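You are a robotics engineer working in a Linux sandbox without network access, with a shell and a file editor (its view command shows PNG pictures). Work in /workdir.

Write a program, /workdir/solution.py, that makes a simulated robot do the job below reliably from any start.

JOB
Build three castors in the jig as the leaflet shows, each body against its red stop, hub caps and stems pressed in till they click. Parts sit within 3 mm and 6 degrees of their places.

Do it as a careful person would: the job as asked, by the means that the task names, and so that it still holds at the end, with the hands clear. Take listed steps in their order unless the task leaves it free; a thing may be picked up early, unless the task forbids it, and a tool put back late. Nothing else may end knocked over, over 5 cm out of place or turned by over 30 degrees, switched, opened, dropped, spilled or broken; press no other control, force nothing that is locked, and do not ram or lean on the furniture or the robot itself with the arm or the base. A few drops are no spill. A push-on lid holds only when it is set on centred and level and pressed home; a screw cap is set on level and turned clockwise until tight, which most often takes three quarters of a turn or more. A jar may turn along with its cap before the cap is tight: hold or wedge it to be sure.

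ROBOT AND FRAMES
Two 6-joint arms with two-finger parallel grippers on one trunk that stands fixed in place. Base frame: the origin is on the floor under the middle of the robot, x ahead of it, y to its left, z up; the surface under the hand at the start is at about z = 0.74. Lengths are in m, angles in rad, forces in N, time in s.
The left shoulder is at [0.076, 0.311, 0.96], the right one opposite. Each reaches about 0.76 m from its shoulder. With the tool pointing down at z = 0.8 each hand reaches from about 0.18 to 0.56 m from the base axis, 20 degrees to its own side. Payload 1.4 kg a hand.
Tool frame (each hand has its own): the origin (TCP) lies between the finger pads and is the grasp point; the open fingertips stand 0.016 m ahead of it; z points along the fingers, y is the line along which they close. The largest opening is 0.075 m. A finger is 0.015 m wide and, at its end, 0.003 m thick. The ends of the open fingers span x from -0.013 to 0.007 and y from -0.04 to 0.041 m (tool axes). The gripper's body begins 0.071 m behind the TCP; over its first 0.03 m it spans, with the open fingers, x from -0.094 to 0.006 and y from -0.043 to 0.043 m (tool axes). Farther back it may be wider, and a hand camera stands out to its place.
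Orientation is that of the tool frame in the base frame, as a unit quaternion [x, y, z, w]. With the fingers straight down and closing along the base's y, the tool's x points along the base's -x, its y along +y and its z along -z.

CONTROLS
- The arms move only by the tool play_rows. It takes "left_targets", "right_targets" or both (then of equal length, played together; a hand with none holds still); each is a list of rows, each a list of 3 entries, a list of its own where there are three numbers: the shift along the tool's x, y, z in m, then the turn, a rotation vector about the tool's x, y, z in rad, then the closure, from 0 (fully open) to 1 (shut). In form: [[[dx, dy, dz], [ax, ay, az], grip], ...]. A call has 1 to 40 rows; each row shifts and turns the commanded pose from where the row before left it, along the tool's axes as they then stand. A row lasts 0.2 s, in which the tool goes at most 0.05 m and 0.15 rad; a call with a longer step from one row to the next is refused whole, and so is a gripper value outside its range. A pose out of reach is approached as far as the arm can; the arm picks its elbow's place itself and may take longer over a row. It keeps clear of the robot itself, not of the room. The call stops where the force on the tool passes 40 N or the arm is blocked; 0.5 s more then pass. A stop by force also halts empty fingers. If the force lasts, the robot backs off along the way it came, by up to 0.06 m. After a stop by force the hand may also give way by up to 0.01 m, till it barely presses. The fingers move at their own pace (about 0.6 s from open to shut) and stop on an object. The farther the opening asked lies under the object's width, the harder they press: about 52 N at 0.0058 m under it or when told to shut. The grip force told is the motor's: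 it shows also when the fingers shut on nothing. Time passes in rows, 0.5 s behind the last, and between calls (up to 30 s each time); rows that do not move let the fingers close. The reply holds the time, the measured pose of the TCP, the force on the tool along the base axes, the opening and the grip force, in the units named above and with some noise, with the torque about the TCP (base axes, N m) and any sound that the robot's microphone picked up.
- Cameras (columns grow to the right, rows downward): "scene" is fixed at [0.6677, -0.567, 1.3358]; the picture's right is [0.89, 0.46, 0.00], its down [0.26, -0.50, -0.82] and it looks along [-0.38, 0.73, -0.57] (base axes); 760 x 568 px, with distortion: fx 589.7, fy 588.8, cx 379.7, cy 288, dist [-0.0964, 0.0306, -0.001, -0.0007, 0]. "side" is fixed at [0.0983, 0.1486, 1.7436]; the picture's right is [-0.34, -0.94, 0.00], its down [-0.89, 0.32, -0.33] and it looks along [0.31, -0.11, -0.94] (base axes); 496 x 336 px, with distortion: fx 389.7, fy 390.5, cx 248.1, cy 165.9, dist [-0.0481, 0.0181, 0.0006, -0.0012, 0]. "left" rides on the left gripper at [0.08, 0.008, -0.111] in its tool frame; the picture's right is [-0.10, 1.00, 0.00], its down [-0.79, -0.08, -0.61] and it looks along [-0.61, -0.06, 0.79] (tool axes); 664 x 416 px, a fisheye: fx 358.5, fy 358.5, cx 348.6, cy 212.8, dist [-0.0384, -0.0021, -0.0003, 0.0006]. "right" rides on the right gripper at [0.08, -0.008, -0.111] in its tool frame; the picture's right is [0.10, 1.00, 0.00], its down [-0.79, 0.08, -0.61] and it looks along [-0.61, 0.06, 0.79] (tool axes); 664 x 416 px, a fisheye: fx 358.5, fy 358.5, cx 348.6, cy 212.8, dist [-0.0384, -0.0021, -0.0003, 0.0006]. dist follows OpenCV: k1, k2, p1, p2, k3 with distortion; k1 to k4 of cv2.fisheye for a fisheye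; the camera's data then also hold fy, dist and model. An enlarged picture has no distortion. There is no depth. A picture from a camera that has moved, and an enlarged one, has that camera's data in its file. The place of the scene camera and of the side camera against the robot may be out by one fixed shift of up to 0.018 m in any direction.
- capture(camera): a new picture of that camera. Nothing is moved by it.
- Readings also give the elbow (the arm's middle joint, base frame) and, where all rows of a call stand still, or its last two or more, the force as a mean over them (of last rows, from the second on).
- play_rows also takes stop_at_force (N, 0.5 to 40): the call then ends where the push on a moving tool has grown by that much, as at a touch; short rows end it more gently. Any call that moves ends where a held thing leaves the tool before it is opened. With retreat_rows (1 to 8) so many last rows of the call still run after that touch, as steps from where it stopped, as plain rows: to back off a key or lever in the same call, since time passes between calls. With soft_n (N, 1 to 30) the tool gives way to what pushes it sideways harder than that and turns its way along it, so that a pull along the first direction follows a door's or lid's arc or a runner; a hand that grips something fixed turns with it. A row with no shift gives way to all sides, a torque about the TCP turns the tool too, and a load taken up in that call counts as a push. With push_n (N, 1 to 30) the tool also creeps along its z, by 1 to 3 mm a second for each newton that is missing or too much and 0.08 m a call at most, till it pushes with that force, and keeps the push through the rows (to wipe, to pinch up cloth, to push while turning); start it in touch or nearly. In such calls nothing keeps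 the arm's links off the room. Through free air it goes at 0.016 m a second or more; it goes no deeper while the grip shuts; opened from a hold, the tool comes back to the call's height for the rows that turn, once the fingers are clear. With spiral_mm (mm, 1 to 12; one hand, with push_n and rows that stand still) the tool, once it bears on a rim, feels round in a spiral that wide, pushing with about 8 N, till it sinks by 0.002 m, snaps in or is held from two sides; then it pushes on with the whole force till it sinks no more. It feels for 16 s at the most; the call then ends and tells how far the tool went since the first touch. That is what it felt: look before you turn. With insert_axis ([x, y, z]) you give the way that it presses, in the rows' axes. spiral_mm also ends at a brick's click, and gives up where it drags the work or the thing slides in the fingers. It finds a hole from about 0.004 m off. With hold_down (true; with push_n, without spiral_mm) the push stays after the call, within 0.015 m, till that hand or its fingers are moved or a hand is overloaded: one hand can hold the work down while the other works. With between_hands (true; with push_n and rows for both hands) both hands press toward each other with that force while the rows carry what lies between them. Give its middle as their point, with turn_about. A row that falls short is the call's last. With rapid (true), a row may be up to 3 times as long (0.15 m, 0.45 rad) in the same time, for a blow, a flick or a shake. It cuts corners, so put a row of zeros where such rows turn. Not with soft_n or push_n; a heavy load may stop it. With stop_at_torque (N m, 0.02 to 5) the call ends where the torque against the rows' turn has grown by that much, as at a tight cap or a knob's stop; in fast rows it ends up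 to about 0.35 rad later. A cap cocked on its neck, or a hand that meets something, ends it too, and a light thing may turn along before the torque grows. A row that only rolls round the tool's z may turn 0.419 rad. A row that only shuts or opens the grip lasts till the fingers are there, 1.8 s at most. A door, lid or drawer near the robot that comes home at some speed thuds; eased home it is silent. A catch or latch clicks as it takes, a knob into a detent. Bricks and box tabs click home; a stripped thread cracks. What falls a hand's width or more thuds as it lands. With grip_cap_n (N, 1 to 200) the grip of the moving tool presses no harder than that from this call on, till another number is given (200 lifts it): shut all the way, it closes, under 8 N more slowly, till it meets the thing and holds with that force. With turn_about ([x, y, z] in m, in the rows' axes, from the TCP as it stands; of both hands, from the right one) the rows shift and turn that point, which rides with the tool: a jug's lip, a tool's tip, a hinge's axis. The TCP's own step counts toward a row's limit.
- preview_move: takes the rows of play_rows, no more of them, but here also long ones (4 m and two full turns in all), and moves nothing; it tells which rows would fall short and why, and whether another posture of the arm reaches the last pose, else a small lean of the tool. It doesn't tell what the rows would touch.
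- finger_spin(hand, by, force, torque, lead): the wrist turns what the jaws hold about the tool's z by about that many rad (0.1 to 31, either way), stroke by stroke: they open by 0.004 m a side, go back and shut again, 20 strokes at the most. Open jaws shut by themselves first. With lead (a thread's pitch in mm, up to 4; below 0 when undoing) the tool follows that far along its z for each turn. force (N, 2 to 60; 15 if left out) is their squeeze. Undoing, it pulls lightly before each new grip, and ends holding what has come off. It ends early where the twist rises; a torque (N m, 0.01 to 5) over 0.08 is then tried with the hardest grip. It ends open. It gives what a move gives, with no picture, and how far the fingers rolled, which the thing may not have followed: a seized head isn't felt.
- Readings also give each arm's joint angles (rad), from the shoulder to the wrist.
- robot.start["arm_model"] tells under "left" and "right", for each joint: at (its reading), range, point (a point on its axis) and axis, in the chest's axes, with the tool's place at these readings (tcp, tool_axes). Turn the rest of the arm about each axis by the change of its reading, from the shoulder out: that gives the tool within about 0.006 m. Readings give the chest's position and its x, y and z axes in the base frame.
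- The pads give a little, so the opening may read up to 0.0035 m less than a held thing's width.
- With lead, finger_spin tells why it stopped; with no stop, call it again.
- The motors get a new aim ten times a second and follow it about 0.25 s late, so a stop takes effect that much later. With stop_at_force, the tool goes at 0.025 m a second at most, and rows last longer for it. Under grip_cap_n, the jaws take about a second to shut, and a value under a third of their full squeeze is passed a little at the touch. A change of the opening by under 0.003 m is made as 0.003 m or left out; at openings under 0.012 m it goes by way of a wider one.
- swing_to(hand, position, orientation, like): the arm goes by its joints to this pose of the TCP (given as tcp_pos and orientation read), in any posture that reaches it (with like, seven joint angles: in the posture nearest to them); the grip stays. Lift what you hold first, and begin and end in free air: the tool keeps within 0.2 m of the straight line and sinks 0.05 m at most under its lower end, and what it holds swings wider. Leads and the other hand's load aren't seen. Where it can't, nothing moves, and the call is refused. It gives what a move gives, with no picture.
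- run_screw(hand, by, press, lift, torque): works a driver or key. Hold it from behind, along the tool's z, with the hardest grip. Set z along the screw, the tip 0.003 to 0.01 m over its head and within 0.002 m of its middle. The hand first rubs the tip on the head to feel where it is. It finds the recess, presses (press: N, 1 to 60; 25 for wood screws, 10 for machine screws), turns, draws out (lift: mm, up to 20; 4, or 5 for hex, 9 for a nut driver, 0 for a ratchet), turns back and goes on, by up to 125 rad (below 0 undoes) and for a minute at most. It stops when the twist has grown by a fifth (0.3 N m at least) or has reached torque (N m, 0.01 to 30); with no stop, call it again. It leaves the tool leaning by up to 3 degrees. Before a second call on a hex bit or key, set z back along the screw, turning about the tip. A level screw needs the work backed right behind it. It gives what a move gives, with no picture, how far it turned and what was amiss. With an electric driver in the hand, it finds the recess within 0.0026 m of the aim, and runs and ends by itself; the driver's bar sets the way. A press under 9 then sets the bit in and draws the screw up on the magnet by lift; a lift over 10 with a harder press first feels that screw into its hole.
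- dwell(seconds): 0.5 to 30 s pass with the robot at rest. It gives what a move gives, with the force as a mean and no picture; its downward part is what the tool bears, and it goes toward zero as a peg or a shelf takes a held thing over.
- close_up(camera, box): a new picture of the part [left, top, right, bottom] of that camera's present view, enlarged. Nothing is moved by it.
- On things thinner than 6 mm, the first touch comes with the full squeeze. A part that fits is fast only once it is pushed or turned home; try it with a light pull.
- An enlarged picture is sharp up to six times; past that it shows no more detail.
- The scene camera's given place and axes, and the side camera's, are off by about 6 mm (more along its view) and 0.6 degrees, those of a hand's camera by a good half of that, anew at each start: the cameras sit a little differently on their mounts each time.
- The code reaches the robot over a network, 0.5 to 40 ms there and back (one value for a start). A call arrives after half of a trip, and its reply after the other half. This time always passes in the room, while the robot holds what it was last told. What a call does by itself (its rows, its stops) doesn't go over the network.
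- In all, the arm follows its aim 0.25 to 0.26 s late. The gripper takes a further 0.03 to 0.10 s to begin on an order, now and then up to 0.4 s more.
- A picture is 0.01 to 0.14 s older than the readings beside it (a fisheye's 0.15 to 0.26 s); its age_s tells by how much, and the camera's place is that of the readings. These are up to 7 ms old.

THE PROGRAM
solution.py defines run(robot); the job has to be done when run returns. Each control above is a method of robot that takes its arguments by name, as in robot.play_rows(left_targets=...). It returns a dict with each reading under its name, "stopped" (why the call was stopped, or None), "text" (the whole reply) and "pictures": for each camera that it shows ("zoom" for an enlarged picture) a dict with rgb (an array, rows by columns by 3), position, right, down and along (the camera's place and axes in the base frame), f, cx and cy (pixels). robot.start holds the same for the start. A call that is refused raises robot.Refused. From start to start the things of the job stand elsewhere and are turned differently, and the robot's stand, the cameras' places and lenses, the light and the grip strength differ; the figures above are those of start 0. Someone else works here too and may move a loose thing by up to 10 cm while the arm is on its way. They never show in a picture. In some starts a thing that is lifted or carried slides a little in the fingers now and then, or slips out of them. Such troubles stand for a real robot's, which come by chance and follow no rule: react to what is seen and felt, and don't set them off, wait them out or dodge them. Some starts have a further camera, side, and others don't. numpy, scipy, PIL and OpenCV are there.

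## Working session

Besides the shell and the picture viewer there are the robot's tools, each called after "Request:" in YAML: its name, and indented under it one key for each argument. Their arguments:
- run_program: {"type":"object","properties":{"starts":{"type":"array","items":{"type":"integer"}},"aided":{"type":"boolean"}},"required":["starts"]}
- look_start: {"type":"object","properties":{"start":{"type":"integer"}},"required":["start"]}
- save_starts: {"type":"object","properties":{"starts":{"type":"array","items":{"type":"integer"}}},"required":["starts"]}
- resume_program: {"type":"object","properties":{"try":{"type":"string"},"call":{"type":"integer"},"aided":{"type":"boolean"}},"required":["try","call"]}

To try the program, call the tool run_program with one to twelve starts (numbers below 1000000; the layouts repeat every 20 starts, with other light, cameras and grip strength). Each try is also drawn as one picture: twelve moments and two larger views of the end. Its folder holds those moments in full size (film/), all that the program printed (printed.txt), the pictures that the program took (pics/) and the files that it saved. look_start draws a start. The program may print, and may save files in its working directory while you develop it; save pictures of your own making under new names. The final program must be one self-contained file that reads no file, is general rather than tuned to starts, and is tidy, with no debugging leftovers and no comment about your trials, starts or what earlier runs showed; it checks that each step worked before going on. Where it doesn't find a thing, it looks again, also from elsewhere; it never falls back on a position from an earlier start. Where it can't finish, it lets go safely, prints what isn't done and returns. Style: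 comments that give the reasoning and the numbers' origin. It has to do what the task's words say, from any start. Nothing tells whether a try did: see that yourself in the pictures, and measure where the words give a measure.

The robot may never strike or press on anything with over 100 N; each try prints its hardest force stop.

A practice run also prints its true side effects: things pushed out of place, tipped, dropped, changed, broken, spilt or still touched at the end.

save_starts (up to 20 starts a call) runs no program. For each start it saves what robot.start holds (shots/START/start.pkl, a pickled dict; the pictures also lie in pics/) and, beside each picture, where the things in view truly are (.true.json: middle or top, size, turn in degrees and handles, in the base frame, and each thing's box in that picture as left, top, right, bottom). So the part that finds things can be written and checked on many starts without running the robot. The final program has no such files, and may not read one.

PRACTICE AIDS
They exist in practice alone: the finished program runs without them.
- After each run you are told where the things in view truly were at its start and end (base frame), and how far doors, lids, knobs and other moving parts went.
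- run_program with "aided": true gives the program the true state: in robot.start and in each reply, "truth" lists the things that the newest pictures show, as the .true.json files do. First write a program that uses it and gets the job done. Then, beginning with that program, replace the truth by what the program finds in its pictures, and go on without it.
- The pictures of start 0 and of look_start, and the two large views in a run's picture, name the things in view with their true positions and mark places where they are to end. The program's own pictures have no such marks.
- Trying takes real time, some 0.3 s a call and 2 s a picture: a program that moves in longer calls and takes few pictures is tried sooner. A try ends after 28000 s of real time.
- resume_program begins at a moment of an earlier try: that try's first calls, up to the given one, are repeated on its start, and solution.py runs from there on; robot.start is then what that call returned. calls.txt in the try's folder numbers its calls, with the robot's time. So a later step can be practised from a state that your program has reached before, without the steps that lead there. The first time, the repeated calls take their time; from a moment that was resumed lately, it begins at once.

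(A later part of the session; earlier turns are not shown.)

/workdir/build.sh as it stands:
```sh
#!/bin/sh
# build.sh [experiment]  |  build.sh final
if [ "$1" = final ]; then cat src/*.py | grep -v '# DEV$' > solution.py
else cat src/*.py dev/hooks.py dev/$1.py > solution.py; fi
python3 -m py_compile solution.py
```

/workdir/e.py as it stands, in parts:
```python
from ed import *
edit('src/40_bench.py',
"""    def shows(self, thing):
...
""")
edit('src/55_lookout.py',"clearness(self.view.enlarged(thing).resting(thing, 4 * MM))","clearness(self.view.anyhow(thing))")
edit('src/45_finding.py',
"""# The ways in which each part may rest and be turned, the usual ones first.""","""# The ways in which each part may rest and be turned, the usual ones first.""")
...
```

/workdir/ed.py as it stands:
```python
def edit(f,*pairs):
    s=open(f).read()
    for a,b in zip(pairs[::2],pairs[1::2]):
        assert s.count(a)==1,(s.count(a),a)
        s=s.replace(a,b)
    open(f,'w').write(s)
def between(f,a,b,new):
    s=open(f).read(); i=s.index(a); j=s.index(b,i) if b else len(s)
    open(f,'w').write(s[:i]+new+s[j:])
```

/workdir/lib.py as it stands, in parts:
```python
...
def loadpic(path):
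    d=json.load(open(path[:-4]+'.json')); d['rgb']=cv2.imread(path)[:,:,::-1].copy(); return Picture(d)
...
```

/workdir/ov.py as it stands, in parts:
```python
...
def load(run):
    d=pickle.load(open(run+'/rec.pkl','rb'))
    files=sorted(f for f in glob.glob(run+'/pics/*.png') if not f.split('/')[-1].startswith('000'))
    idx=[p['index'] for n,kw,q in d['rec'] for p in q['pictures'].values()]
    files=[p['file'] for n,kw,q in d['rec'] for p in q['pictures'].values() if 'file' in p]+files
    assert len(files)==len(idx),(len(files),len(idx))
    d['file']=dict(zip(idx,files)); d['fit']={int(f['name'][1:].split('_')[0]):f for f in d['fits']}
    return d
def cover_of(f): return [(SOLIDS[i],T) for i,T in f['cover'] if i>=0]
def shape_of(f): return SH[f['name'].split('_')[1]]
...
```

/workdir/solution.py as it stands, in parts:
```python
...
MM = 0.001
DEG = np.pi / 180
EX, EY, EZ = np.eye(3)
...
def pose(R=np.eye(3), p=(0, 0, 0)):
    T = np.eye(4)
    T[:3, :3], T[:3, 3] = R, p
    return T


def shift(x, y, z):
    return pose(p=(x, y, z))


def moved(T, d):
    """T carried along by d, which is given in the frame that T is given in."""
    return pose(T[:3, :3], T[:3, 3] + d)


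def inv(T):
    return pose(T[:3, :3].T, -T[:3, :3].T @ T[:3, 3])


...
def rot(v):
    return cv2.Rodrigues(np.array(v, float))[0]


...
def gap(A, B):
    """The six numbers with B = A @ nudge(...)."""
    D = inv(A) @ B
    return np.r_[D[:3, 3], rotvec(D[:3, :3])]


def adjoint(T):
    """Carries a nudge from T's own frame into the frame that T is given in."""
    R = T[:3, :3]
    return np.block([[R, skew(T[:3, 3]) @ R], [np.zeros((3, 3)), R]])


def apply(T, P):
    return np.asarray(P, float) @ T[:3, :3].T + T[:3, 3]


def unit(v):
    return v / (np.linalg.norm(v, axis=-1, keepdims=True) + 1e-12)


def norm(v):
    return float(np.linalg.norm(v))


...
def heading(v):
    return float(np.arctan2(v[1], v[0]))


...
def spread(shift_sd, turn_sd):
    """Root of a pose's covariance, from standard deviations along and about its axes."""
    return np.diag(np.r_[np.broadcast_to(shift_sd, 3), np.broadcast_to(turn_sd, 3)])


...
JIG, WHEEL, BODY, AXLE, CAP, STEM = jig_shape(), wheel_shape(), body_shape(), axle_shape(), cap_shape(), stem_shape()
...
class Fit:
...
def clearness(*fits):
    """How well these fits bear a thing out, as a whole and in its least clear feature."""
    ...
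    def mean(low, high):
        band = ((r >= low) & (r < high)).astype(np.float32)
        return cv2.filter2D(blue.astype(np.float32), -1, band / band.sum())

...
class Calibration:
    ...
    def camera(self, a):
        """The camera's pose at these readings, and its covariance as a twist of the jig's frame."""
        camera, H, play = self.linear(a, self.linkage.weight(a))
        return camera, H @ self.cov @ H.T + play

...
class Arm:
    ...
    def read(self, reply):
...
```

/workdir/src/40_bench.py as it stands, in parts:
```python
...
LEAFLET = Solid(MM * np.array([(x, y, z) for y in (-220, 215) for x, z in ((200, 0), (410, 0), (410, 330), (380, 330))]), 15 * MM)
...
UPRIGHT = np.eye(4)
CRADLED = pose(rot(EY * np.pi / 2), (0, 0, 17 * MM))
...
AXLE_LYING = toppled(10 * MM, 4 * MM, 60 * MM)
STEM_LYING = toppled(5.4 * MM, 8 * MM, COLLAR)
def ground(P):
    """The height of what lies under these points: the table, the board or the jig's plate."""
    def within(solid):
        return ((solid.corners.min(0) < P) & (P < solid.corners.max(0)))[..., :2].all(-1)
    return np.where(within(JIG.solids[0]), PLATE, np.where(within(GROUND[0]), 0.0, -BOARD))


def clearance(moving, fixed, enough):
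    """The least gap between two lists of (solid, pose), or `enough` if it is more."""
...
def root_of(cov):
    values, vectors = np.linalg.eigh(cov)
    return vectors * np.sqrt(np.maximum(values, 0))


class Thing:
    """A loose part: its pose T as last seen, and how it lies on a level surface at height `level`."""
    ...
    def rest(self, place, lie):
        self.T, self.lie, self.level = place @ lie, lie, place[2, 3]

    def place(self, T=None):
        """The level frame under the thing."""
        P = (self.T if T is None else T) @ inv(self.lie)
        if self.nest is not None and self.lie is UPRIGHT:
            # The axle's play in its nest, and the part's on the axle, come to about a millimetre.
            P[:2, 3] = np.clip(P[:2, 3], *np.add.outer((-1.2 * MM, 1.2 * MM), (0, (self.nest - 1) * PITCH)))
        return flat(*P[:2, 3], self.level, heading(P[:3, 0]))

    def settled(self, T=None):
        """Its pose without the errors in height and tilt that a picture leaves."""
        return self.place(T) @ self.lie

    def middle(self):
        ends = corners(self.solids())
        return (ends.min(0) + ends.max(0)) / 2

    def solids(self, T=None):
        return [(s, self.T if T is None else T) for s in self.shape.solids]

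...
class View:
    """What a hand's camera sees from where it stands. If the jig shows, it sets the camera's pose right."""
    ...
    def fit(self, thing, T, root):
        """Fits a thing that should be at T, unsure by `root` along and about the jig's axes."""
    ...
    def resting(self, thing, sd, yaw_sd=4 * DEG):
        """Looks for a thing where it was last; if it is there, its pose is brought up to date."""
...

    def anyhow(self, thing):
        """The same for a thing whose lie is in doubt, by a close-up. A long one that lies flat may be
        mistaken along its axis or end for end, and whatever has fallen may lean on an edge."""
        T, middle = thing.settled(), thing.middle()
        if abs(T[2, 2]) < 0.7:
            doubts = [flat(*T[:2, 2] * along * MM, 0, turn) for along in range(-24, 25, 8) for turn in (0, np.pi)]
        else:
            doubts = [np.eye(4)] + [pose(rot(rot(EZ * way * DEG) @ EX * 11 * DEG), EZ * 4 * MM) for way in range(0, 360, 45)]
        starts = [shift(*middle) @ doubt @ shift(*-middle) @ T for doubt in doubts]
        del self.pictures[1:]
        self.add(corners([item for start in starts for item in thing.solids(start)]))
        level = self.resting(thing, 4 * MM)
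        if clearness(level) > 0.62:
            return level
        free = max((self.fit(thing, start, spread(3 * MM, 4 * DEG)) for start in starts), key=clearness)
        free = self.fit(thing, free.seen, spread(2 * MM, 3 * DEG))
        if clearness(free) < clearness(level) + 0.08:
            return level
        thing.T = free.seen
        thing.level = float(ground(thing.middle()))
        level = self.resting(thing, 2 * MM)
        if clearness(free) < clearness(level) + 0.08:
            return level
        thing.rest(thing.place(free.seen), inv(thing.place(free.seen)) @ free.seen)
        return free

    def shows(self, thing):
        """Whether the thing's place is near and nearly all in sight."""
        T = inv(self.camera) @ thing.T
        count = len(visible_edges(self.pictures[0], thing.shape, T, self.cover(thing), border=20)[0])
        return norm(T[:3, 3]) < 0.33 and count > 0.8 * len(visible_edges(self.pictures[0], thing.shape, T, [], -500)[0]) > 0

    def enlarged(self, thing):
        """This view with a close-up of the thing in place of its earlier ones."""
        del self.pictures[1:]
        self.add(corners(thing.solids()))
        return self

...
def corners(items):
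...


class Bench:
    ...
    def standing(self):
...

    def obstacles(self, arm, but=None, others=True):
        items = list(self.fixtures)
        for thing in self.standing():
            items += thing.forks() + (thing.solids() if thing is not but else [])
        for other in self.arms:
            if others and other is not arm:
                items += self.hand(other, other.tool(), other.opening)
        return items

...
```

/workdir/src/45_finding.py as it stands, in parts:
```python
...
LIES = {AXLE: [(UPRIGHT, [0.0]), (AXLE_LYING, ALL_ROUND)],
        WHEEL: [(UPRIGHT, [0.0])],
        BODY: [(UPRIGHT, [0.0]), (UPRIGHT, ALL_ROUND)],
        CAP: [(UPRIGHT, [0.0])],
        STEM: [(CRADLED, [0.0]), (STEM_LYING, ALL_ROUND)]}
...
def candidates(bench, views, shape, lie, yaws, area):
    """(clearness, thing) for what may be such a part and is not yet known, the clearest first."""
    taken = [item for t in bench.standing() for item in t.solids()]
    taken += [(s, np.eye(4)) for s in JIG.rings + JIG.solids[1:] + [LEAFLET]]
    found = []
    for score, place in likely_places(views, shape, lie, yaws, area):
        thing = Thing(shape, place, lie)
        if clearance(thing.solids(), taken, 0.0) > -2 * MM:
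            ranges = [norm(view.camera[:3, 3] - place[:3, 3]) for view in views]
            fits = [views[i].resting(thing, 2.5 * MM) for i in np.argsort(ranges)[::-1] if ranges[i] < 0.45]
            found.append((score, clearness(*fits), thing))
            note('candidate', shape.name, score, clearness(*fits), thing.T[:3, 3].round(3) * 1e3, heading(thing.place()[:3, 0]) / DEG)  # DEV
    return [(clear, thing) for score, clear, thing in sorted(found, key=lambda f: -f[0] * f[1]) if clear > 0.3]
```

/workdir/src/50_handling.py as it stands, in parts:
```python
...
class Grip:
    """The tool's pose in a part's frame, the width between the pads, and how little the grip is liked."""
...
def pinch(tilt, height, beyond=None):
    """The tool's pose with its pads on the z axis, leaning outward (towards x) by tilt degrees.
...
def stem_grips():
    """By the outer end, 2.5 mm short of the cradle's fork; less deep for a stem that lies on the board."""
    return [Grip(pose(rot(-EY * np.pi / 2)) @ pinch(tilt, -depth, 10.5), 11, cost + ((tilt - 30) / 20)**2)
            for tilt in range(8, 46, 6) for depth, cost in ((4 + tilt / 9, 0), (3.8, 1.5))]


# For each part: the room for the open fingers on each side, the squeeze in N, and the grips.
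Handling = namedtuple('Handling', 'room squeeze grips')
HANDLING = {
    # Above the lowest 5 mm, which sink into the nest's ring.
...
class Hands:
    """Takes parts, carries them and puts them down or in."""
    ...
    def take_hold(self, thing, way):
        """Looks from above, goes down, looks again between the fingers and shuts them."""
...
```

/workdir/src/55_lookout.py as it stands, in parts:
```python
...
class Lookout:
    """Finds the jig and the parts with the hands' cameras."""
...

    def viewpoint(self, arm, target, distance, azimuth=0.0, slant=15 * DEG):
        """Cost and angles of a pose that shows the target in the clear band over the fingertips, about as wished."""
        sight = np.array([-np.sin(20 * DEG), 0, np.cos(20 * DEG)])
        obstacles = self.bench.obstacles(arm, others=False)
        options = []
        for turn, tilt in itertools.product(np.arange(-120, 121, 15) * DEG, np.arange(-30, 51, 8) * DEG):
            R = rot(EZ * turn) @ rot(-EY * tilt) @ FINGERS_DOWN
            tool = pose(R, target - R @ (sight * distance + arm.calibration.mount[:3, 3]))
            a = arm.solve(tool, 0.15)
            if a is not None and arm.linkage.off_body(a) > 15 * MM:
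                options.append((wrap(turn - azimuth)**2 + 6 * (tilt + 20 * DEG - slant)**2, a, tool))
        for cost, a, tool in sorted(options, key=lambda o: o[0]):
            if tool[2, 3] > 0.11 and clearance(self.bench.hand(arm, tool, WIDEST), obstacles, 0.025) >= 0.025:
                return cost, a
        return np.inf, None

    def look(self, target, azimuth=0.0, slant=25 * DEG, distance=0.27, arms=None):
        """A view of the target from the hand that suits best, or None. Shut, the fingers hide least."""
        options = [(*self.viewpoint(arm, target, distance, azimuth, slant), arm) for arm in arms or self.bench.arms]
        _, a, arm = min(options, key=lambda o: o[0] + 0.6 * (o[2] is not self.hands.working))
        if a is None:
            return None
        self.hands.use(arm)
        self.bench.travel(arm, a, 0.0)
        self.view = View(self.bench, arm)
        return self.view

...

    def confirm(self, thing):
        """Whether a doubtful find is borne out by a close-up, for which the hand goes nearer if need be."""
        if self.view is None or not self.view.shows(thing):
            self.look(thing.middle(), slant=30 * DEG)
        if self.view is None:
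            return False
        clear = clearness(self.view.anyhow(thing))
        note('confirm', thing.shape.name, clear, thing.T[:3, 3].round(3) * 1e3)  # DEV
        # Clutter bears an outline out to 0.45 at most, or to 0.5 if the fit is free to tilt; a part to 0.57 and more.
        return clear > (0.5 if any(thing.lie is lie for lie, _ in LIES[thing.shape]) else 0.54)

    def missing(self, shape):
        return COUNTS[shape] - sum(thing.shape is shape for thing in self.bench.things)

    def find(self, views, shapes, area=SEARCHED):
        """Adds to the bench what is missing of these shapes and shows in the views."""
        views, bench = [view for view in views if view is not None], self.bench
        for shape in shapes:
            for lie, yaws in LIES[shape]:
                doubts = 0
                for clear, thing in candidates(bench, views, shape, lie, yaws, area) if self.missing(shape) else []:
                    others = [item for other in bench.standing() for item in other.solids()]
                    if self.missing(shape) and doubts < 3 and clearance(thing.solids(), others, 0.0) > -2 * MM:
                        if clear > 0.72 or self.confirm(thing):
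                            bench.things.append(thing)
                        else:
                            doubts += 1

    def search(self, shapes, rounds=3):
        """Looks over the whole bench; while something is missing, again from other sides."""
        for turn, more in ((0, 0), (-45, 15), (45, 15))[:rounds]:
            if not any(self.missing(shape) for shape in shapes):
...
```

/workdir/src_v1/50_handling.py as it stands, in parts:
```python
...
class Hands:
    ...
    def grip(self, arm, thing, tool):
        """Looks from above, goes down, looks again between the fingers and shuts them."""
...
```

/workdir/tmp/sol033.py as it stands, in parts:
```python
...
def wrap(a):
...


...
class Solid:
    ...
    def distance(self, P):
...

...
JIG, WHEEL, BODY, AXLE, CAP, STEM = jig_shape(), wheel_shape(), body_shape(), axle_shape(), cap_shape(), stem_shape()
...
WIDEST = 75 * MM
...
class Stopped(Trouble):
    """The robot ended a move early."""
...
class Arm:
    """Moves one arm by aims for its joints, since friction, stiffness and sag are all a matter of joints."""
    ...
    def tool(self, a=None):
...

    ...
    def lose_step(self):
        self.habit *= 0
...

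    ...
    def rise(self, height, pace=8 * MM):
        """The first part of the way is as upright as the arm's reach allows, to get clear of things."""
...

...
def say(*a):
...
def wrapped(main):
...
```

```bash
cd /workdir && cp solution.py tmp/sol035.py && python3 - <<'E'
from ed import *
between('src/40_bench.py','    def anyhow(self, thing):','    def shows(self, thing):','''    def grounded(self, thing, T):
        """The pose T, shifted along the line of sight until the thing's lowest point is on the ground."""
        points = corners(thing.solids(T))
        sight = points.mean(0) - self.camera[:3, 3]
        return moved(T, sight / sight[2] * (ground(points) - points[:, 2]).max())

    def lookalikes(self, thing):
        """Other poses with much the same outline: whatever has fallen may lean on an edge,
        and a long part may be mistaken along its axis or end for end."""
        T, middle = thing.settled(), thing.middle()
        if abs(T[2, 2]) > 0.7:
            turns = [(rot(rot(EZ * way * DEG) @ EX * tilt * DEG) @ T[:3, :3], 0, tilt)
                     for tilt in (0, 10, 20, 30) for way in range(0, 360 if tilt else 1, 45)]
        else:
            hinge = unit(np.cross(middle - self.camera[:3, 3], T[:3, 2]))
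            axes = [(end * rot(hinge * tilt * DEG) @ T[:3, 2], tilt) for tilt in (0, -16, 16, -32, 32) for end in (1, -1)]
            turns = [(rot(EZ * heading(axis)) @ rot(EY * np.arccos(axis[2])), along * MM, tilt)
                     for axis, tilt in axes for along in (range(-6, 7, 6) if tilt else range(-24, 25, 8))]
        poses = [(pose(R, middle + R[:, 2] * along - R @ apply(inv(T), middle)), tilt) for R, along, tilt in turns]
        return [self.grounded(thing, P) if tilt else P for P, tilt in poses]

    def anyhow(self, thing):
        """Like `resting`, by a close-up, for a thing whose lie is in doubt."""
        starts = self.lookalikes(thing)
        del self.pictures[1:]
        self.add(corners([item for start in starts for item in thing.solids(start)]))
        level = self.resting(thing, 4 * MM)
        if clearness(level) > 0.6:
            return level
        free = max((self.fit(thing, start, spread(3 * MM, 4 * DEG)) for start in starts), key=clearness)
        free = self.fit(thing, free.seen, spread(2 * MM, 3 * DEG))
        if clearness(free) < clearness(level) + 0.08:
            return level
        thing.T = free.seen
        thing.level = float(ground(thing.middle()))
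        level = self.resting(thing, 2 * MM)
        if clearness(free) < clearness(level) + 0.08:
            return level
        # One picture tells the distance to some 3 mm only; what is that near the ground touches it.
        T = min(free.seen, self.grounded(thing, free.seen), key=lambda T: abs(norm(T[:3, 3] - free.seen[:3, 3]) - 3 * MM))
        thing.rest(thing.place(T), inv(thing.place(T)) @ T)
        return free

''')
edit('src/40_bench.py',"        T = min(free.seen, self.grounded(thing, free.seen), key=lambda T: abs(norm(T[:3, 3] - free.seen[:3, 3]) - 3 * MM))\n","""        T = self.grounded(thing, free.seen)
        T = T if norm(gap(T, free.seen)[:3]) < 6 * MM else free.seen
""")
edit('src/50_handling.py','''    """By the outer end, 2.5 mm short of the cradle's fork; less deep for a stem that lies on the board."""
    return [Grip(pose(rot(-EY * np.pi / 2)) @ pinch(tilt, -depth, 10.5), 11, cost + ((tilt - 30) / 20)**2)
            for tilt in range(8, 46, 6) for depth, cost in ((4 + tilt / 9, 0), (3.8, 1.5))]
''','''    """By the outer end, 2.5 mm short of the cradle's fork; less deep for a stem that lies on the board."""
    level = pose(rot(-EY * np.pi / 2))
    fitting = [Grip(level @ pinch(tilt, -depth, 10.5), 11, cost + ((tilt - 30) / 20)**2)
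               for tilt in range(8, 46, 6) for depth, cost in ((4 + tilt / 9, 0), (3.8, 1.5))]
    # The others only carry a fallen stem, by whichever end is free, to where it can be taken so.
    return fitting + [Grip(shift(0, 0, z * MM) @ level @ pinch(tilt, -3.8, 4), width, 3)
                      for z, width in ((8, 11), (37, 10)) for tilt in range(-36, 37, 18)]
''')
E
cat > t3.py <<'E'
"""re-run the confirming fits of a run with View.anyhow on the recorded pictures"""
exec(open('/workdir/ov.py').read().split("if __name__")[0])
def note(*a): pass
class FakeView(View):
    def __init__(s,d,f):
        s.pictures=[loadpic(d['file'][i]) for i in f['pics']]; s.all=list(s.pictures); s.camera=f['camera']; s.f=f
        s.cov=adjoint(s.camera)@spread(0.5*MM,0.1*DEG)**2@adjoint(s.camera).T
    def add(s,close): s.pictures=list(s.all)
    def cover(s,but=None,jig=True): return cover_of(s.f)
for r in sys.argv[1:]:
    d=load(r); L=open(r+'/log.txt').read().split('\n'); first=None
    for i,l in enumerate(L):
        w=l.split()
        if len(w)>2 and w[1]=='jig': first=None
        if len(w)>2 and w[1]=='fit' and first is None: first=int(w[2][1:].split('_')[0])
        if len(w)>2 and w[1]=='confirm' and float(w[3])<0.6:
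            f=d['fit'][first]; v=FakeView(d,f); T=f['camera']@f['guess']; sh=shape_of(f)
            lie=UPRIGHT if T[2,2]>0.7 else AXLE_LYING if sh is AXLE else CRADLED if abs(T[2,2])<0.01 else STEM_LYING
            t=Thing(sh,T@inv(lie),lie); t0=time.time(); g=v.anyhow(t)
            print(r[-2:],l[:42].ljust(42),'-> %.2f'%clearness(g),(t.middle()*1e3).round(),t.T[:3,2].round(2),'custom' if t.lie is not lie else '','%.1fs'%(time.time()-t0))
E
cat lib.py | head -5; ./build.sh x0; python3 t3.py runs/035_start77 runs/033_start44 runs/033_start41 runs/034_start6[257]
```

```text
import glob,pickle,json,time,sys
for _f in sorted(glob.glob('/workdir/src/*.py')): exec(compile(open(_f).read(),_f,'exec'))
from mont import mont
np.set_printoptions(suppress=True,linewidth=200,precision=3)
def overlay(pic,items,scale=1):
77  53 confirm axle 0.50 [  91. -318.    2.]  -> 0.50 [  93. -349.    2.] [ 0.14 -0.99 -0.1 ]  2.7s
77 511 confirm stem 0.37 [ 87. 156.  17.]     -> 0.47 [117. 154.   8.] [0.91 0.01 0.41] custom 3.3s
77 514 confirm stem 0.25 [ 40. 129.  26.]     -> 0.26 [ 17. 129.  28.] [-1.    0.02  0.1 ]  3.6s
77 517 confirm stem 0.50 [ 97. 155.  -3.]     -> 0.59 [119. 152.   5.] [ 0.79 -0.03  0.61] custom 3.5s
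77 629 confirm stem 0.37 [ 86. 156.  17.]     -> 0.48 [112. 152.  17.] [ 0.84 -0.08  0.54] custom 3.4s
77 630 confirm stem 0.43 [ 90. 152.   6.]     -> 0.56 [118. 151.   5.] [ 0.8  -0.03  0.6 ] custom 3.4s
77 665 confirm stem 0.40 [ 81. 153.  17.]     -> 0.67 [112. 151.  20.] [ 0.7  -0.    0.71] custom 3.1s
77 666 confirm stem 0.40 [ 90. 151.   6.]     -> 0.66 [111. 152.  20.] [ 0.7  -0.    0.71] custom 3.2s
44 205 confirm body 0.38 [ -71. -118.    2.]  -> 0.69 [ -79. -127.   14.] [-0.18 -0.02  0.98] custom 2.8s
44 206 confirm body 0.39 [ -71. -118.    2.]  -> 0.67 [ -79. -127.   14.] [-0.18 -0.02  0.98] custom 2.9s
44 207 confirm body 0.11 [-84. -98.   0.]     -> 0.11 [ -77. -108.    9.] [-0.  0.  1.]  2.6s
44 270 confirm body 0.36 [ -68. -118.    3.]  -> 0.69 [ -79. -128.   15.] [-0.17 -0.04  0.98] custom 3.0s
44 271 confirm body 0.40 [ -68. -118.    3.]  -> 0.63 [ -79. -128.   15.] [-0.17 -0.04  0.98] custom 2.9s
44 274 confirm body 0.12 [-128. -423.   -8.]  -> 0.24 [-118. -412.   15.] [ 0.5  -0.25  0.83] custom 3.3s
44 293 confirm body 0.37 [ -69. -120.    1.]  -> 0.71 [ -79. -128.   14.] [-0.17 -0.04  0.98] custom 3.0s
44 294 confirm body 0.26 [ -69. -120.    1.]  -> 0.58 [ -80. -126.   14.] [-0.17 -0.04  0.98] custom 3.2s
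44 297 confirm body 0.00 [-226.   27.   -8.]  -> 0.00 [-219.   17.    0.] [-0. -0.  1.]  0.1s
44 300 confirm body 0.00 [-225.  -14.  -11.]  -> 0.00 [-218.  -24.    0.] [-0. -0.  1.]  0.1s
44 319 confirm body 0.37 [ -71. -117.    3.]  -> 0.69 [ -79. -128.   15.] [-0.17 -0.04  0.98] custom 3.0s
44 322 confirm body 0.20 [ 42. 358.  -8.]     -> 0.20 [ 32. 351.   0.] [-0.  0.  1.]  2.7s
44 325 confirm body 0.38 [ -71. -117.    3.]  -> 0.69 [ -79. -128.   14.] [-0.17 -0.04  0.98] custom 3.0s
44 328 confirm body 0.12 [-120. -423.   -8.]  -> 0.13 [-109. -416.    0.] [-0.  0.  1.]  2.6s
44 332 confirm body 0.10 [ 45. 343.  -8.]     -> 0.08 [ 47. 359.   0.] [-0.  0.  1.]  2.4s
41  47 confirm axle 0.33 [  74. -392.    2.]  -> 0.62 [  76. -360.    1.] [ 0.02 -0.99 -0.11]  3.2s
41  48 confirm axle 0.28 [  70. -399.   -2.]  -> 0.61 [  76. -360.    1.] [ 0.02 -0.99 -0.11]  2.8s
41  49 confirm axle 0.44 [  75. -317.    3.]  -> 0.60 [  76. -360.    1.] [ 0.02 -0.99 -0.11]  0.3s
41  67 confirm axle 0.09 [160. 340. -10.]     -> 0.11 [160. 340.  23.] [-0.  0.  1.]  2.3s
41  68 confirm axle 0.12 [143. 342. -10.]     -> 0.10 [143. 342.  23.] [-0.  0.  1.]  2.3s
41  71 confirm axle 0.34 [-137.  293.   -0.]  -> 0.34 [-137.  293.   32.] [-0. -0.  1.]  2.2s
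41  75 confirm axle 0.30 [ -41. -383.    2.]  -> 0.21 [ -66. -397.    1.] [-0.86 -0.51 -0.1 ]  3.0s
41  79 confirm axle 0.18 [ 86. 322.   1.]     -> 0.26 [116. 318.   1.] [ 0.97 -0.23 -0.1 ]  3.1s
41  80 confirm axle 0.09 [132. 341.   1.]     -> 0.08 [164. 341.   1.] [ 0.99 -0.03 -0.1 ]  3.1s
41 100 confirm axle 0.31 [ -67. -380.   -9.]  -> 0.31 [ -67. -380.   23.] [-0.  0.  1.]  2.4s
41 103 confirm axle 0.03 [-230. -316.   -8.]  -> 0.10 [-237. -325.   19.] [0.32 0.37 0.87]  2.9s
41 104 confirm axle 0.18 [-222. -383.    2.]  -> 0.12 [-222. -352.    1.] [-0.02  0.99 -0.1 ]  3.1s
41 107 confirm axle 0.30 [  65. -393.    1.]  -> 0.33 [  67. -362.    1.] [ 0.13  0.99 -0.1 ]  2.9s
41 110 confirm axle 0.10 [-232. -399.    2.]  -> 0.19 [-236. -365.   13.] [-0.33 -0.76  0.56]  3.4s
41 179 confirm axle 0.06 [  67. -391.   -9.]  -> 0.32 [  66. -388.   17.] [-0.4   0.15  0.91] custom 2.5s
41 180 confirm axle 0.32 [  72. -394.    3.]  -> 0.58 [  76. -361.    0.] [ 0.01 -1.   -0.09]  3.1s
41 183 confirm axle 0.24 [-110. -403.    0.]  -> 0.30 [ -79. -398.    8.] [-0.93 -0.19  0.31] custom 3.7s
41 184 confirm axle 0.14 [ -22. -355.    2.]  -> 0.36 [ -53. -383.   14.] [ 0.7   0.51 -0.51] custom 3.8s
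41 202 confirm axle 0.09 [161. 340. -10.]     -> 0.08 [161. 332.  21.] [ 0.01 -0.39  0.92]  2.9s
41 205 confirm axle 0.10 [-229.  158.   -8.]  -> 0.26 [-238.  153.   25.] [0.3  0.23 0.92]  2.9s
41 208 confirm axle 0.14 [132. 342.  -9.]     -> 0.02 [132. 342.  23.] [-0.  0.  1.]  2.1s
41 211 confirm axle 0.13 [-224.  213.    1.]  -> 0.31 [-233.  178.   18.] [-0.17  0.88  0.45]  3.2s
41 214 confirm axle 0.38 [ 75. 310.   2.]     -> 0.39 [ 99. 310.  10.] [ 1.   0.  -0.1]  3.1s
41 215 confirm axle 0.09 [132. 342.   2.]     -> 0.09 [163. 342.   1.] [ 0.99 -0.1  -0.1 ]  2.9s
41 234 confirm axle 0.00 [-229. -320.   -8.]  -> 0.20 [-236. -316.   23.] [-0.04  0.41  0.91] custom 2.6s
41 239 confirm axle 0.34 [ -67. -378.   -9.]  -> 0.32 [ -67. -378.   23.] [0. 0. 1.]  2.2s
41 242 confirm axle 0.15 [-221. -385.    1.]  -> 0.14 [-221. -353.    1.] [-0.04  0.99 -0.1 ]  2.9s
41 245 confirm axle 0.38 [  65. -392.    2.]  -> 0.57 [  76. -360.    0.] [ 0.02 -0.99 -0.1 ]  3.3s
41 246 confirm axle 0.41 [  72. -316.    1.]  -> 0.58 [  76. -360.    0.] [ 0.02 -0.99 -0.1 ]  3.2s
62  31 confirm wheel 0.57 [-39. 191.   1.]    -> 0.57 [-39. 191.   9.] [-0.01 -0.    1.  ]  2.1s
62  48 confirm axle 0.35 [  68. -386.  -11.]  -> 0.28 [  61. -380.   22.] [-0.38  0.34  0.86] custom 2.9s
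62  49 confirm axle 0.25 [  13. -362.   -8.]  -> 0.25 [  13. -362.   23.] [ 0. -0.  1.]  2.3s
62  50 confirm axle 0.59 [  77. -336.   -0.]  -> 0.60 [  75. -367.   -0.] [-0.14 -0.99 -0.09]  0.1s
65  36 confirm wheel 0.58 [-42. 273.   3.]    -> 0.58 [-42. 273.  11.] [ 0.   -0.01  1.  ]  1.9s
65  50 confirm axle 0.22 [ -85. -325.   -8.]  -> 0.21 [ -91. -321.   33.] [ 0.11 -0.03  0.99]  2.6s
65  51 confirm axle 0.57 [ -94. -325.    2.]  -> 0.64 [-101. -345.   14.] [ 0.22 -0.82 -0.53] custom 3.0s
67  50 confirm axle 0.12 [-156. -364.  -17.]  -> 0.11 [-156. -364.   23.] [ 0. -0.  1.]  2.4s
67  51 confirm axle 0.58 [-145. -328.    5.]  -> 0.57 [-148. -358.    1.] [-0.08 -0.99 -0.1 ]  2.9s
```

```bash
cd /workdir && python3 - <<'E'
from ed import *
between('src/40_bench.py','    def grounded(self, thing, T):','    def shows(self, thing):','''    def grounded(self, thing, T):
        """The pose T, shifted along the line of sight until the thing's lowest point is on the ground."""
        points = corners(thing.solids(T))
        sight = points.mean(0) - self.camera[:3, 3]
        return moved(T, sight / sight[2] * (ground(points) - points[:, 2]).max())

    def lookalikes(self, thing):
        """Poses with much the same outline as the thing's: whatever has fallen may lean on an edge,
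        and a long part may be mistaken along its axis or end for end."""
        T, middle = thing.T, thing.middle()
        if thing.shape in (AXLE, STEM):
            hinge = unit(np.cross(middle - self.camera[:3, 3], T[:3, 2]))
            axes = [(end * rot(hinge * tilt * DEG) @ T[:3, 2], tilt) for tilt in range(-45, 46, 15) for end in (1, -1)]
            turns = [(rot(EZ * heading(axis)) @ rot(EY * np.arccos(axis[2])), along * MM, tilt)
                     for axis, tilt in axes for along in (range(-6, 7, 6) if tilt else range(-24, 25, 8))]
        else:
            turns = [(rot(rot(EZ * way * DEG) @ EX * tilt * DEG) @ T[:3, :3], 0, tilt)
                     for tilt in (0, 10, 20, 30) for way in range(0, 360 if tilt else 1, 45)]
        poses = [(pose(R, middle + R[:, 2] * along - R @ apply(inv(T), middle)), tilt) for R, along, tilt in turns]
        return [self.grounded(thing, P) if tilt else P for P, tilt in poses]

    def guesses(self, thing):
        """The clearest few fits to a close-up, for a thing whose lie is in doubt."""
        starts = self.lookalikes(thing)
        del self.pictures[1:]
        self.add(corners([item for start in starts for item in thing.solids(start)]))
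        return sorted((self.fit(thing, start, spread(3 * MM, 4 * DEG)) for start in starts), key=clearness)[:-6:-1]

    def refit(self, thing, fit):
        """Sets out from a fit in another view, which leaves little doubt but along that line of sight."""
        doubt = adjoint(pose(fit.seen[:3, :3])) @ root_of(fit.cov)
        return self.fit(thing, fit.seen, np.c_[2.5 * doubt, spread(1 * MM, 1.5 * DEG)])

''')
edit('src/40_bench.py','''    def middle(self):
        ends''','''    def lean(self, T):
        """Takes the pose T, which counts as the same lie as before only if no corner is 2 mm off."""
        self.T = T
        self.level = float(ground(self.middle()))
        if np.abs(corners(self.solids(self.settled())) - corners(self.solids())).max() > 2 * MM:
            self.rest(self.place(), inv(self.place()) @ T)

    def middle(self):
        ends''')
between('src/55_lookout.py','    def confirm(self, thing):','    def missing(self, shape):','''    def confirm(self, thing):
        """Whether a doubtful find is borne out by a close-up, for which the hand goes nearer if need be.

        Clutter bears an outline out to 0.45 at most, a part to 0.55 and more."""
        if self.view is None or not self.view.shows(thing):
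            self.look(thing.middle(), slant=30 * DEG)
        first = self.view
        if first is None:
            return False
        clear = clearness(first.enlarged(thing).resting(thing, 4 * MM))
        note('confirm', thing.shape.name, clear, thing.T[:3, 3].round(3) * 1e3)  # DEV
        if clear > 0.56:
            return True
        thing.T = thing.settled()
        guesses = first.guesses(thing)
        note('guess', clearness(guesses[0]), guesses[0].seen[:3, 3] * 1e3, guesses[0].seen[:3, 2])  # DEV
        if clearness(guesses[0]) < 0.42:
            return False
        # One view leaves the tilt and the distance in doubt; a guess has to hold from another side too.
        thing.T = guesses[0].seen
        second = self.look(thing.middle(), unlike=first.camera[:3, 3]) or first
        pairs = []
        for fits, own, other in ((second.guesses(thing), second, first), (guesses, first, second)):
            across = [other.refit(thing, fit) for fit in fits]
            pairs += [(fit, own.refit(thing, fit)) for fit in across]
        best = max(pairs, key=lambda pair: clearness(*pair))
        thing.lean(best[1].seen)
        note('stereo', clearness(*best), clearness(best[0]), clearness(best[1]), thing.middle() * 1e3, thing.T[:3, 2], any(thing.lie is l for l, _ in LIES[thing.shape]))  # DEV
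        return clearness(*best) > 0.5

''')
edit('src/55_lookout.py','''azimuth=0.0, slant=15 * DEG):
        """Cost and angles of a pose that shows the target in the clear band over the fingertips, about as wished."""''','''azimuth=0.0, slant=15 * DEG, unlike=None):
        """Cost and angles of a pose that shows the target in the clear band over the fingertips, about as wished
        and, if it can be, from 35 degrees beside the view that the place `unlike` gives."""''',
'''                options.append((wrap(turn - azimuth)**2 + 6 * (tilt + 20 * DEG - slant)**2, a, tool))''',
'''                alike = 0 if unlike is None else max(0, 35 * DEG - norm(R @ sight - unit(target - unlike)))
                options.append((wrap(turn - azimuth)**2 + 6 * (tilt + 20 * DEG - slant)**2 + 40 * alike**2, a, tool))''',
'distance=0.27, arms=None):','distance=0.27, arms=None, unlike=None):',
'self.viewpoint(arm, target, distance, azimuth, slant), arm)','self.viewpoint(arm, target, distance, azimuth, slant, unlike), arm)',
'''                    others = [item for other in bench.standing() for item in other.solids()]
                    if self.missing(shape) and doubts < 3 and clearance(thing.solids(), others, 0.0) > -2 * MM:
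                        if clear > 0.72 or self.confirm(thing):
''','''                    if self.missing(shape) and doubts < 3 and bench.vacant(thing.middle()):
                        if clear > 0.72 and bench.has_room(thing) or self.confirm(thing) and bench.has_room(thing):
''')
edit('src/40_bench.py','''    def obstacles(self, arm, but''','''    def taken(self):
        return [item for t in self.standing() for item in t.solids()] + [(s, np.eye(4)) for s in JIG.rings + JIG.solids[1:] + [LEAFLET]]

    def vacant(self, point):
        return all(solid.distance(apply(inv(T), point)) > 0 for solid, T in self.taken())

    def has_room(self, thing):
        return clearance(thing.solids(), self.taken(), 0.0) > -2.5 * MM

    def obstacles(self, arm, but''')
edit('src/45_finding.py','''    taken = [item for t in bench.standing() for item in t.solids()]
    taken += [(s, np.eye(4)) for s in JIG.rings + JIG.solids[1:] + [LEAFLET]]
''','','''        if clearance(thing.solids(), taken, 0.0) > -2 * MM:
''','''        # A part that leans on something seems to reach into it, but not with its middle.
        if bench.vacant(thing.middle()):
''')
E
cat > t3.py <<'E'
"""t3.py run call1,call2 ... : Lookout.confirm on two recorded confirming views"""
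exec(open('/workdir/ov.py').read().split("if __name__")[0])
def note(w,*a):
    if w in('confirm','guess','stereo'): print('   ',w,*[np.round(x,2) if not isinstance(x,(str,bool)) else x for x in a],end=' ')
class FakeView(View):
    def __init__(s,d,f):
        s.pictures=[loadpic(d['file'][i]) for i in f['pics']]; s.all=list(s.pictures); s.camera=f['camera']; s.f=f
        s.cov=adjoint(s.camera)@spread(0.5*MM,0.1*DEG)**2@adjoint(s.camera).T
    def add(s,close): s.pictures=list(s.all)
    def cover(s,but=None,jig=True): return cover_of(s.f)
    def shows(s,t): return True
r=sys.argv[1]; d=load(r); first=None; F={}
for l in open(r+'/log.txt'):
    w=l.split()
    if len(w)>2 and w[1]=='jig': first=None
    if len(w)>2 and w[1]=='fit' and first is None: first=int(w[2][1:].split('_')[0])
    if len(w)>2 and w[1]=='confirm': F[w[0]]=d['fit'][first]
for p in sys.argv[2:]:
    a,b=[F[k] for k in p.split(',')]; L=Lookout(None,None,None); L.view=FakeView(d,a); L.look=lambda *x,**k: FakeView(d,b)
    T=a['camera']@a['guess']; sh=shape_of(a)
    lie=UPRIGHT if T[2,2]>0.7 else AXLE_LYING if sh is AXLE else CRADLED if abs(T[2,2])<0.01 else STEM_LYING
    t=Thing(sh,T@inv(lie),lie); t0=time.time()
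    print(p,'angle %.0f'%(norm(unit(a['camera'][:3,3]-T[:3,3])-unit(b['camera'][:3,3]-T[:3,3]))/DEG),end=''); print(L.confirm(t),'%.1fs'%(time.time()-t0))
E
./build.sh x0; python3 t3.py runs/035_start77 511,629 511,665 517,665 629,665 630,511 665,511 666,629; python3 t3.py runs/033_start44 205,270 205,293 294,205 319,293; python3 t3.py runs/033_start41 47,180 180,245 246,47 107,47
```

```text
511,629 angle 12    confirm stem 0.37 [ 87. 156.  17.]     guess 0.68 [ 96.29 149.88   3.97] [ 0.7  -0.01  0.71]     stereo 0.68 0.68 0.68 [111.03 150.8   19.43] [ 0.7  -0.    0.71] False True 8.8s
511,665 angle 12    confirm stem 0.37 [ 87. 156.  17.]     guess 0.68 [ 96.29 149.88   3.97] [ 0.7  -0.01  0.71]     stereo 0.69 0.69 0.68 [112.32 149.63  20.09] [ 0.7  -0.01  0.71] False True 8.0s
517,665 angle 2    confirm stem 0.41 [ 91. 153.   5.]     guess 0.68 [ 95.82 151.77   3.42] [ 0.7  -0.    0.71]     stereo 0.68 0.68 0.68 [111.77 151.68  19.65] [ 0.7  -0.    0.71] False True 7.7s
629,665 angle 1    confirm stem 0.37 [ 86. 156.  17.]     guess 0.67 [ 95.04 150.87   3.21] [ 0.7  -0.    0.71]     stereo 0.68 0.68 0.68 [111.79 150.92  19.98] [ 0.7  -0.    0.71] False True 8.1s
630,511 angle 11    confirm stem 0.42 [ 90. 152.   6.]     guess 0.65 [ 94.57 151.73   3.78] [ 0.71 -0.    0.71]     stereo 0.66 0.65 0.68 [112.23 149.59  20.27] [ 0.7  -0.01  0.71] False True 7.6s
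665,511 angle 12    confirm stem 0.4 [ 81. 153.  17.]     guess 0.68 [ 95.86 150.97   3.75] [ 0.7  -0.    0.71]     stereo 0.69 0.69 0.68 [112.22 149.6   20.28] [ 0.7  -0.01  0.71] False True 7.6s
666,629 angle 1    confirm stem 0.4 [ 90. 151.   5.]     guess 0.66 [ 94.45 152.12   3.66] [ 0.7  -0.    0.71]     stereo 0.67 0.67 0.68 [111.04 150.8   19.4 ] [ 0.7  -0.    0.71] False True 8.0s
205,270 angle 1    confirm body 0.39 [ -71. -118.   -0.]     guess 0.69 [ -68.59 -117.57    7.25] [-0.18 -0.02  0.98]     stereo 0.69 0.7 0.69 [ -79.17 -127.24   14.27] [-0.18 -0.02  0.98] False True 5.4s
205,293 angle 0    confirm body 0.39 [ -71. -118.   -0.]     guess 0.69 [ -68.59 -117.57    7.25] [-0.18 -0.02  0.98]     stereo 0.7 0.71 0.69 [ -79.17 -127.24   14.28] [-0.18 -0.02  0.98] False True 5.9s
294,205 angle 0    confirm body 0.29 [ -69. -120.   -0.]     guess 0.59 [ -69.34 -116.42    7.06] [-0.17 -0.04  0.98]     stereo 0.64 0.69 0.58 [ -79.83 -126.32   13.81] [-0.17 -0.04  0.98] False True 6.1s
319,293 angle 1    confirm body 0.39 [ -71. -117.   -0.]     guess 0.69 [ -68.45 -117.67    7.21] [-0.17 -0.05  0.98]     stereo 0.7 0.69 0.71 [ -79.17 -127.68   14.2 ] [-0.17 -0.04  0.98] False True 5.4s
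47,180 angle 9    confirm axle 0.31 [  67. -382.    1.]     guess 0.42 [  71.81 -336.06    1.51] [-0.37 -0.73  0.57]     stereo 0.6 0.62 0.58 [  76.43 -361.29   -0.24] [ 0.01 -1.   -0.09] True True 8.2s
180,245 angle 7    confirm axle 0.39 [  73. -395.    1.]     guess 0.59 [  73.56 -330.42    5.01] [ 0.05 -0.98 -0.16]     stereo 0.59 0.58 0.61 [  75.39 -359.91    1.15] [ 0.04 -0.99 -0.13] True True 7.6s
246,47 angle 2    confirm axle 0.4 [  67. -314.    1.]     guess 0.6 [  75.26 -328.99    2.04] [ 0.03 -0.99 -0.13]     stereo 0.6 0.62 0.58 [  75.81 -360.05    0.5 ] [ 0.03 -0.99 -0.12] True True 7.7s
107,47 angle 2    confirm axle 0.33 [  65. -393.    1.]     guess 0.45 [  70.33 -328.81    1.2 ] [ 0.04 -0.99 -0.14]     stereo 0.6 0.57 0.62 [  76.34 -359.99    1.08] [ 0.02 -0.99 -0.11] True True 7.6s
```

```bash
cd /workdir && python3 - <<'E'
from ed import *
edit('src/55_lookout.py','clearness(guesses[0]) < 0.42','clearness(guesses[0]) < 0.38')
E
cat > dev/x1.py <<'E'
# practice only: lets parts go in mid-carry, to exercise the recovery
P_DROP=0.45
RNG=[None]; FUSE=[None]; DROPS=Counter(); TRUTH={}
_pick=Hands.pick
def pick(self,thing,way):
    self.take_hold(thing,way)
    if RNG[0].random()<P_DROP: FUSE[0]=int(RNG[0].integers(4,22))
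    way.arm.rise(25*MM)
Hands.pick=pick
_play=Arm.play
def play(self,aims,opening=None,rest=1):
    aims=list(aims)
    if FUSE[0] is not None and self.held is not None:
        if FUSE[0]>=len(aims): FUSE[0]-=len(aims)
        else:
            k,FUSE[0]=FUSE[0],None; call=self.call; name=self.held.shape.name; wide=float(np.clip(1-(self.grip.width+6*MM)/WIDEST,0,1))
            def spoil(control,**kw):
                for row in kw[self.side+'_targets'][max(k-1,0):]: row[2]=wide
                return call(control,**kw)
            self.call=spoil
            try: _play(self,aims[:k+2],rest=1)
            finally: del self.call
            say('DROP',name,'at',(self.tool()@self.grasp)[:3,3]*1e3)
            _play(self,[],rest=3); self.lose_step(); raise Stopped('test drop')
    _play(self,aims,opening,rest)
Arm.play=play
_call=Arm.call
def call(self,control,**kw):
    FUSE[0]=None if control in('capture','close_up') else FUSE[0]
    return _call(self,control,**kw)
Arm.call=call
main=run
def seeded(robot):
    RNG[0]=np.random.default_rng(int(abs(robot.start['left_tcp_pos'][0]*1e4+robot.start['right_tcp_pos'][1]*1e7)))
    main(robot)
run=wrapped(seeded)
E
./build.sh x1
```

```text
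(no output)
```

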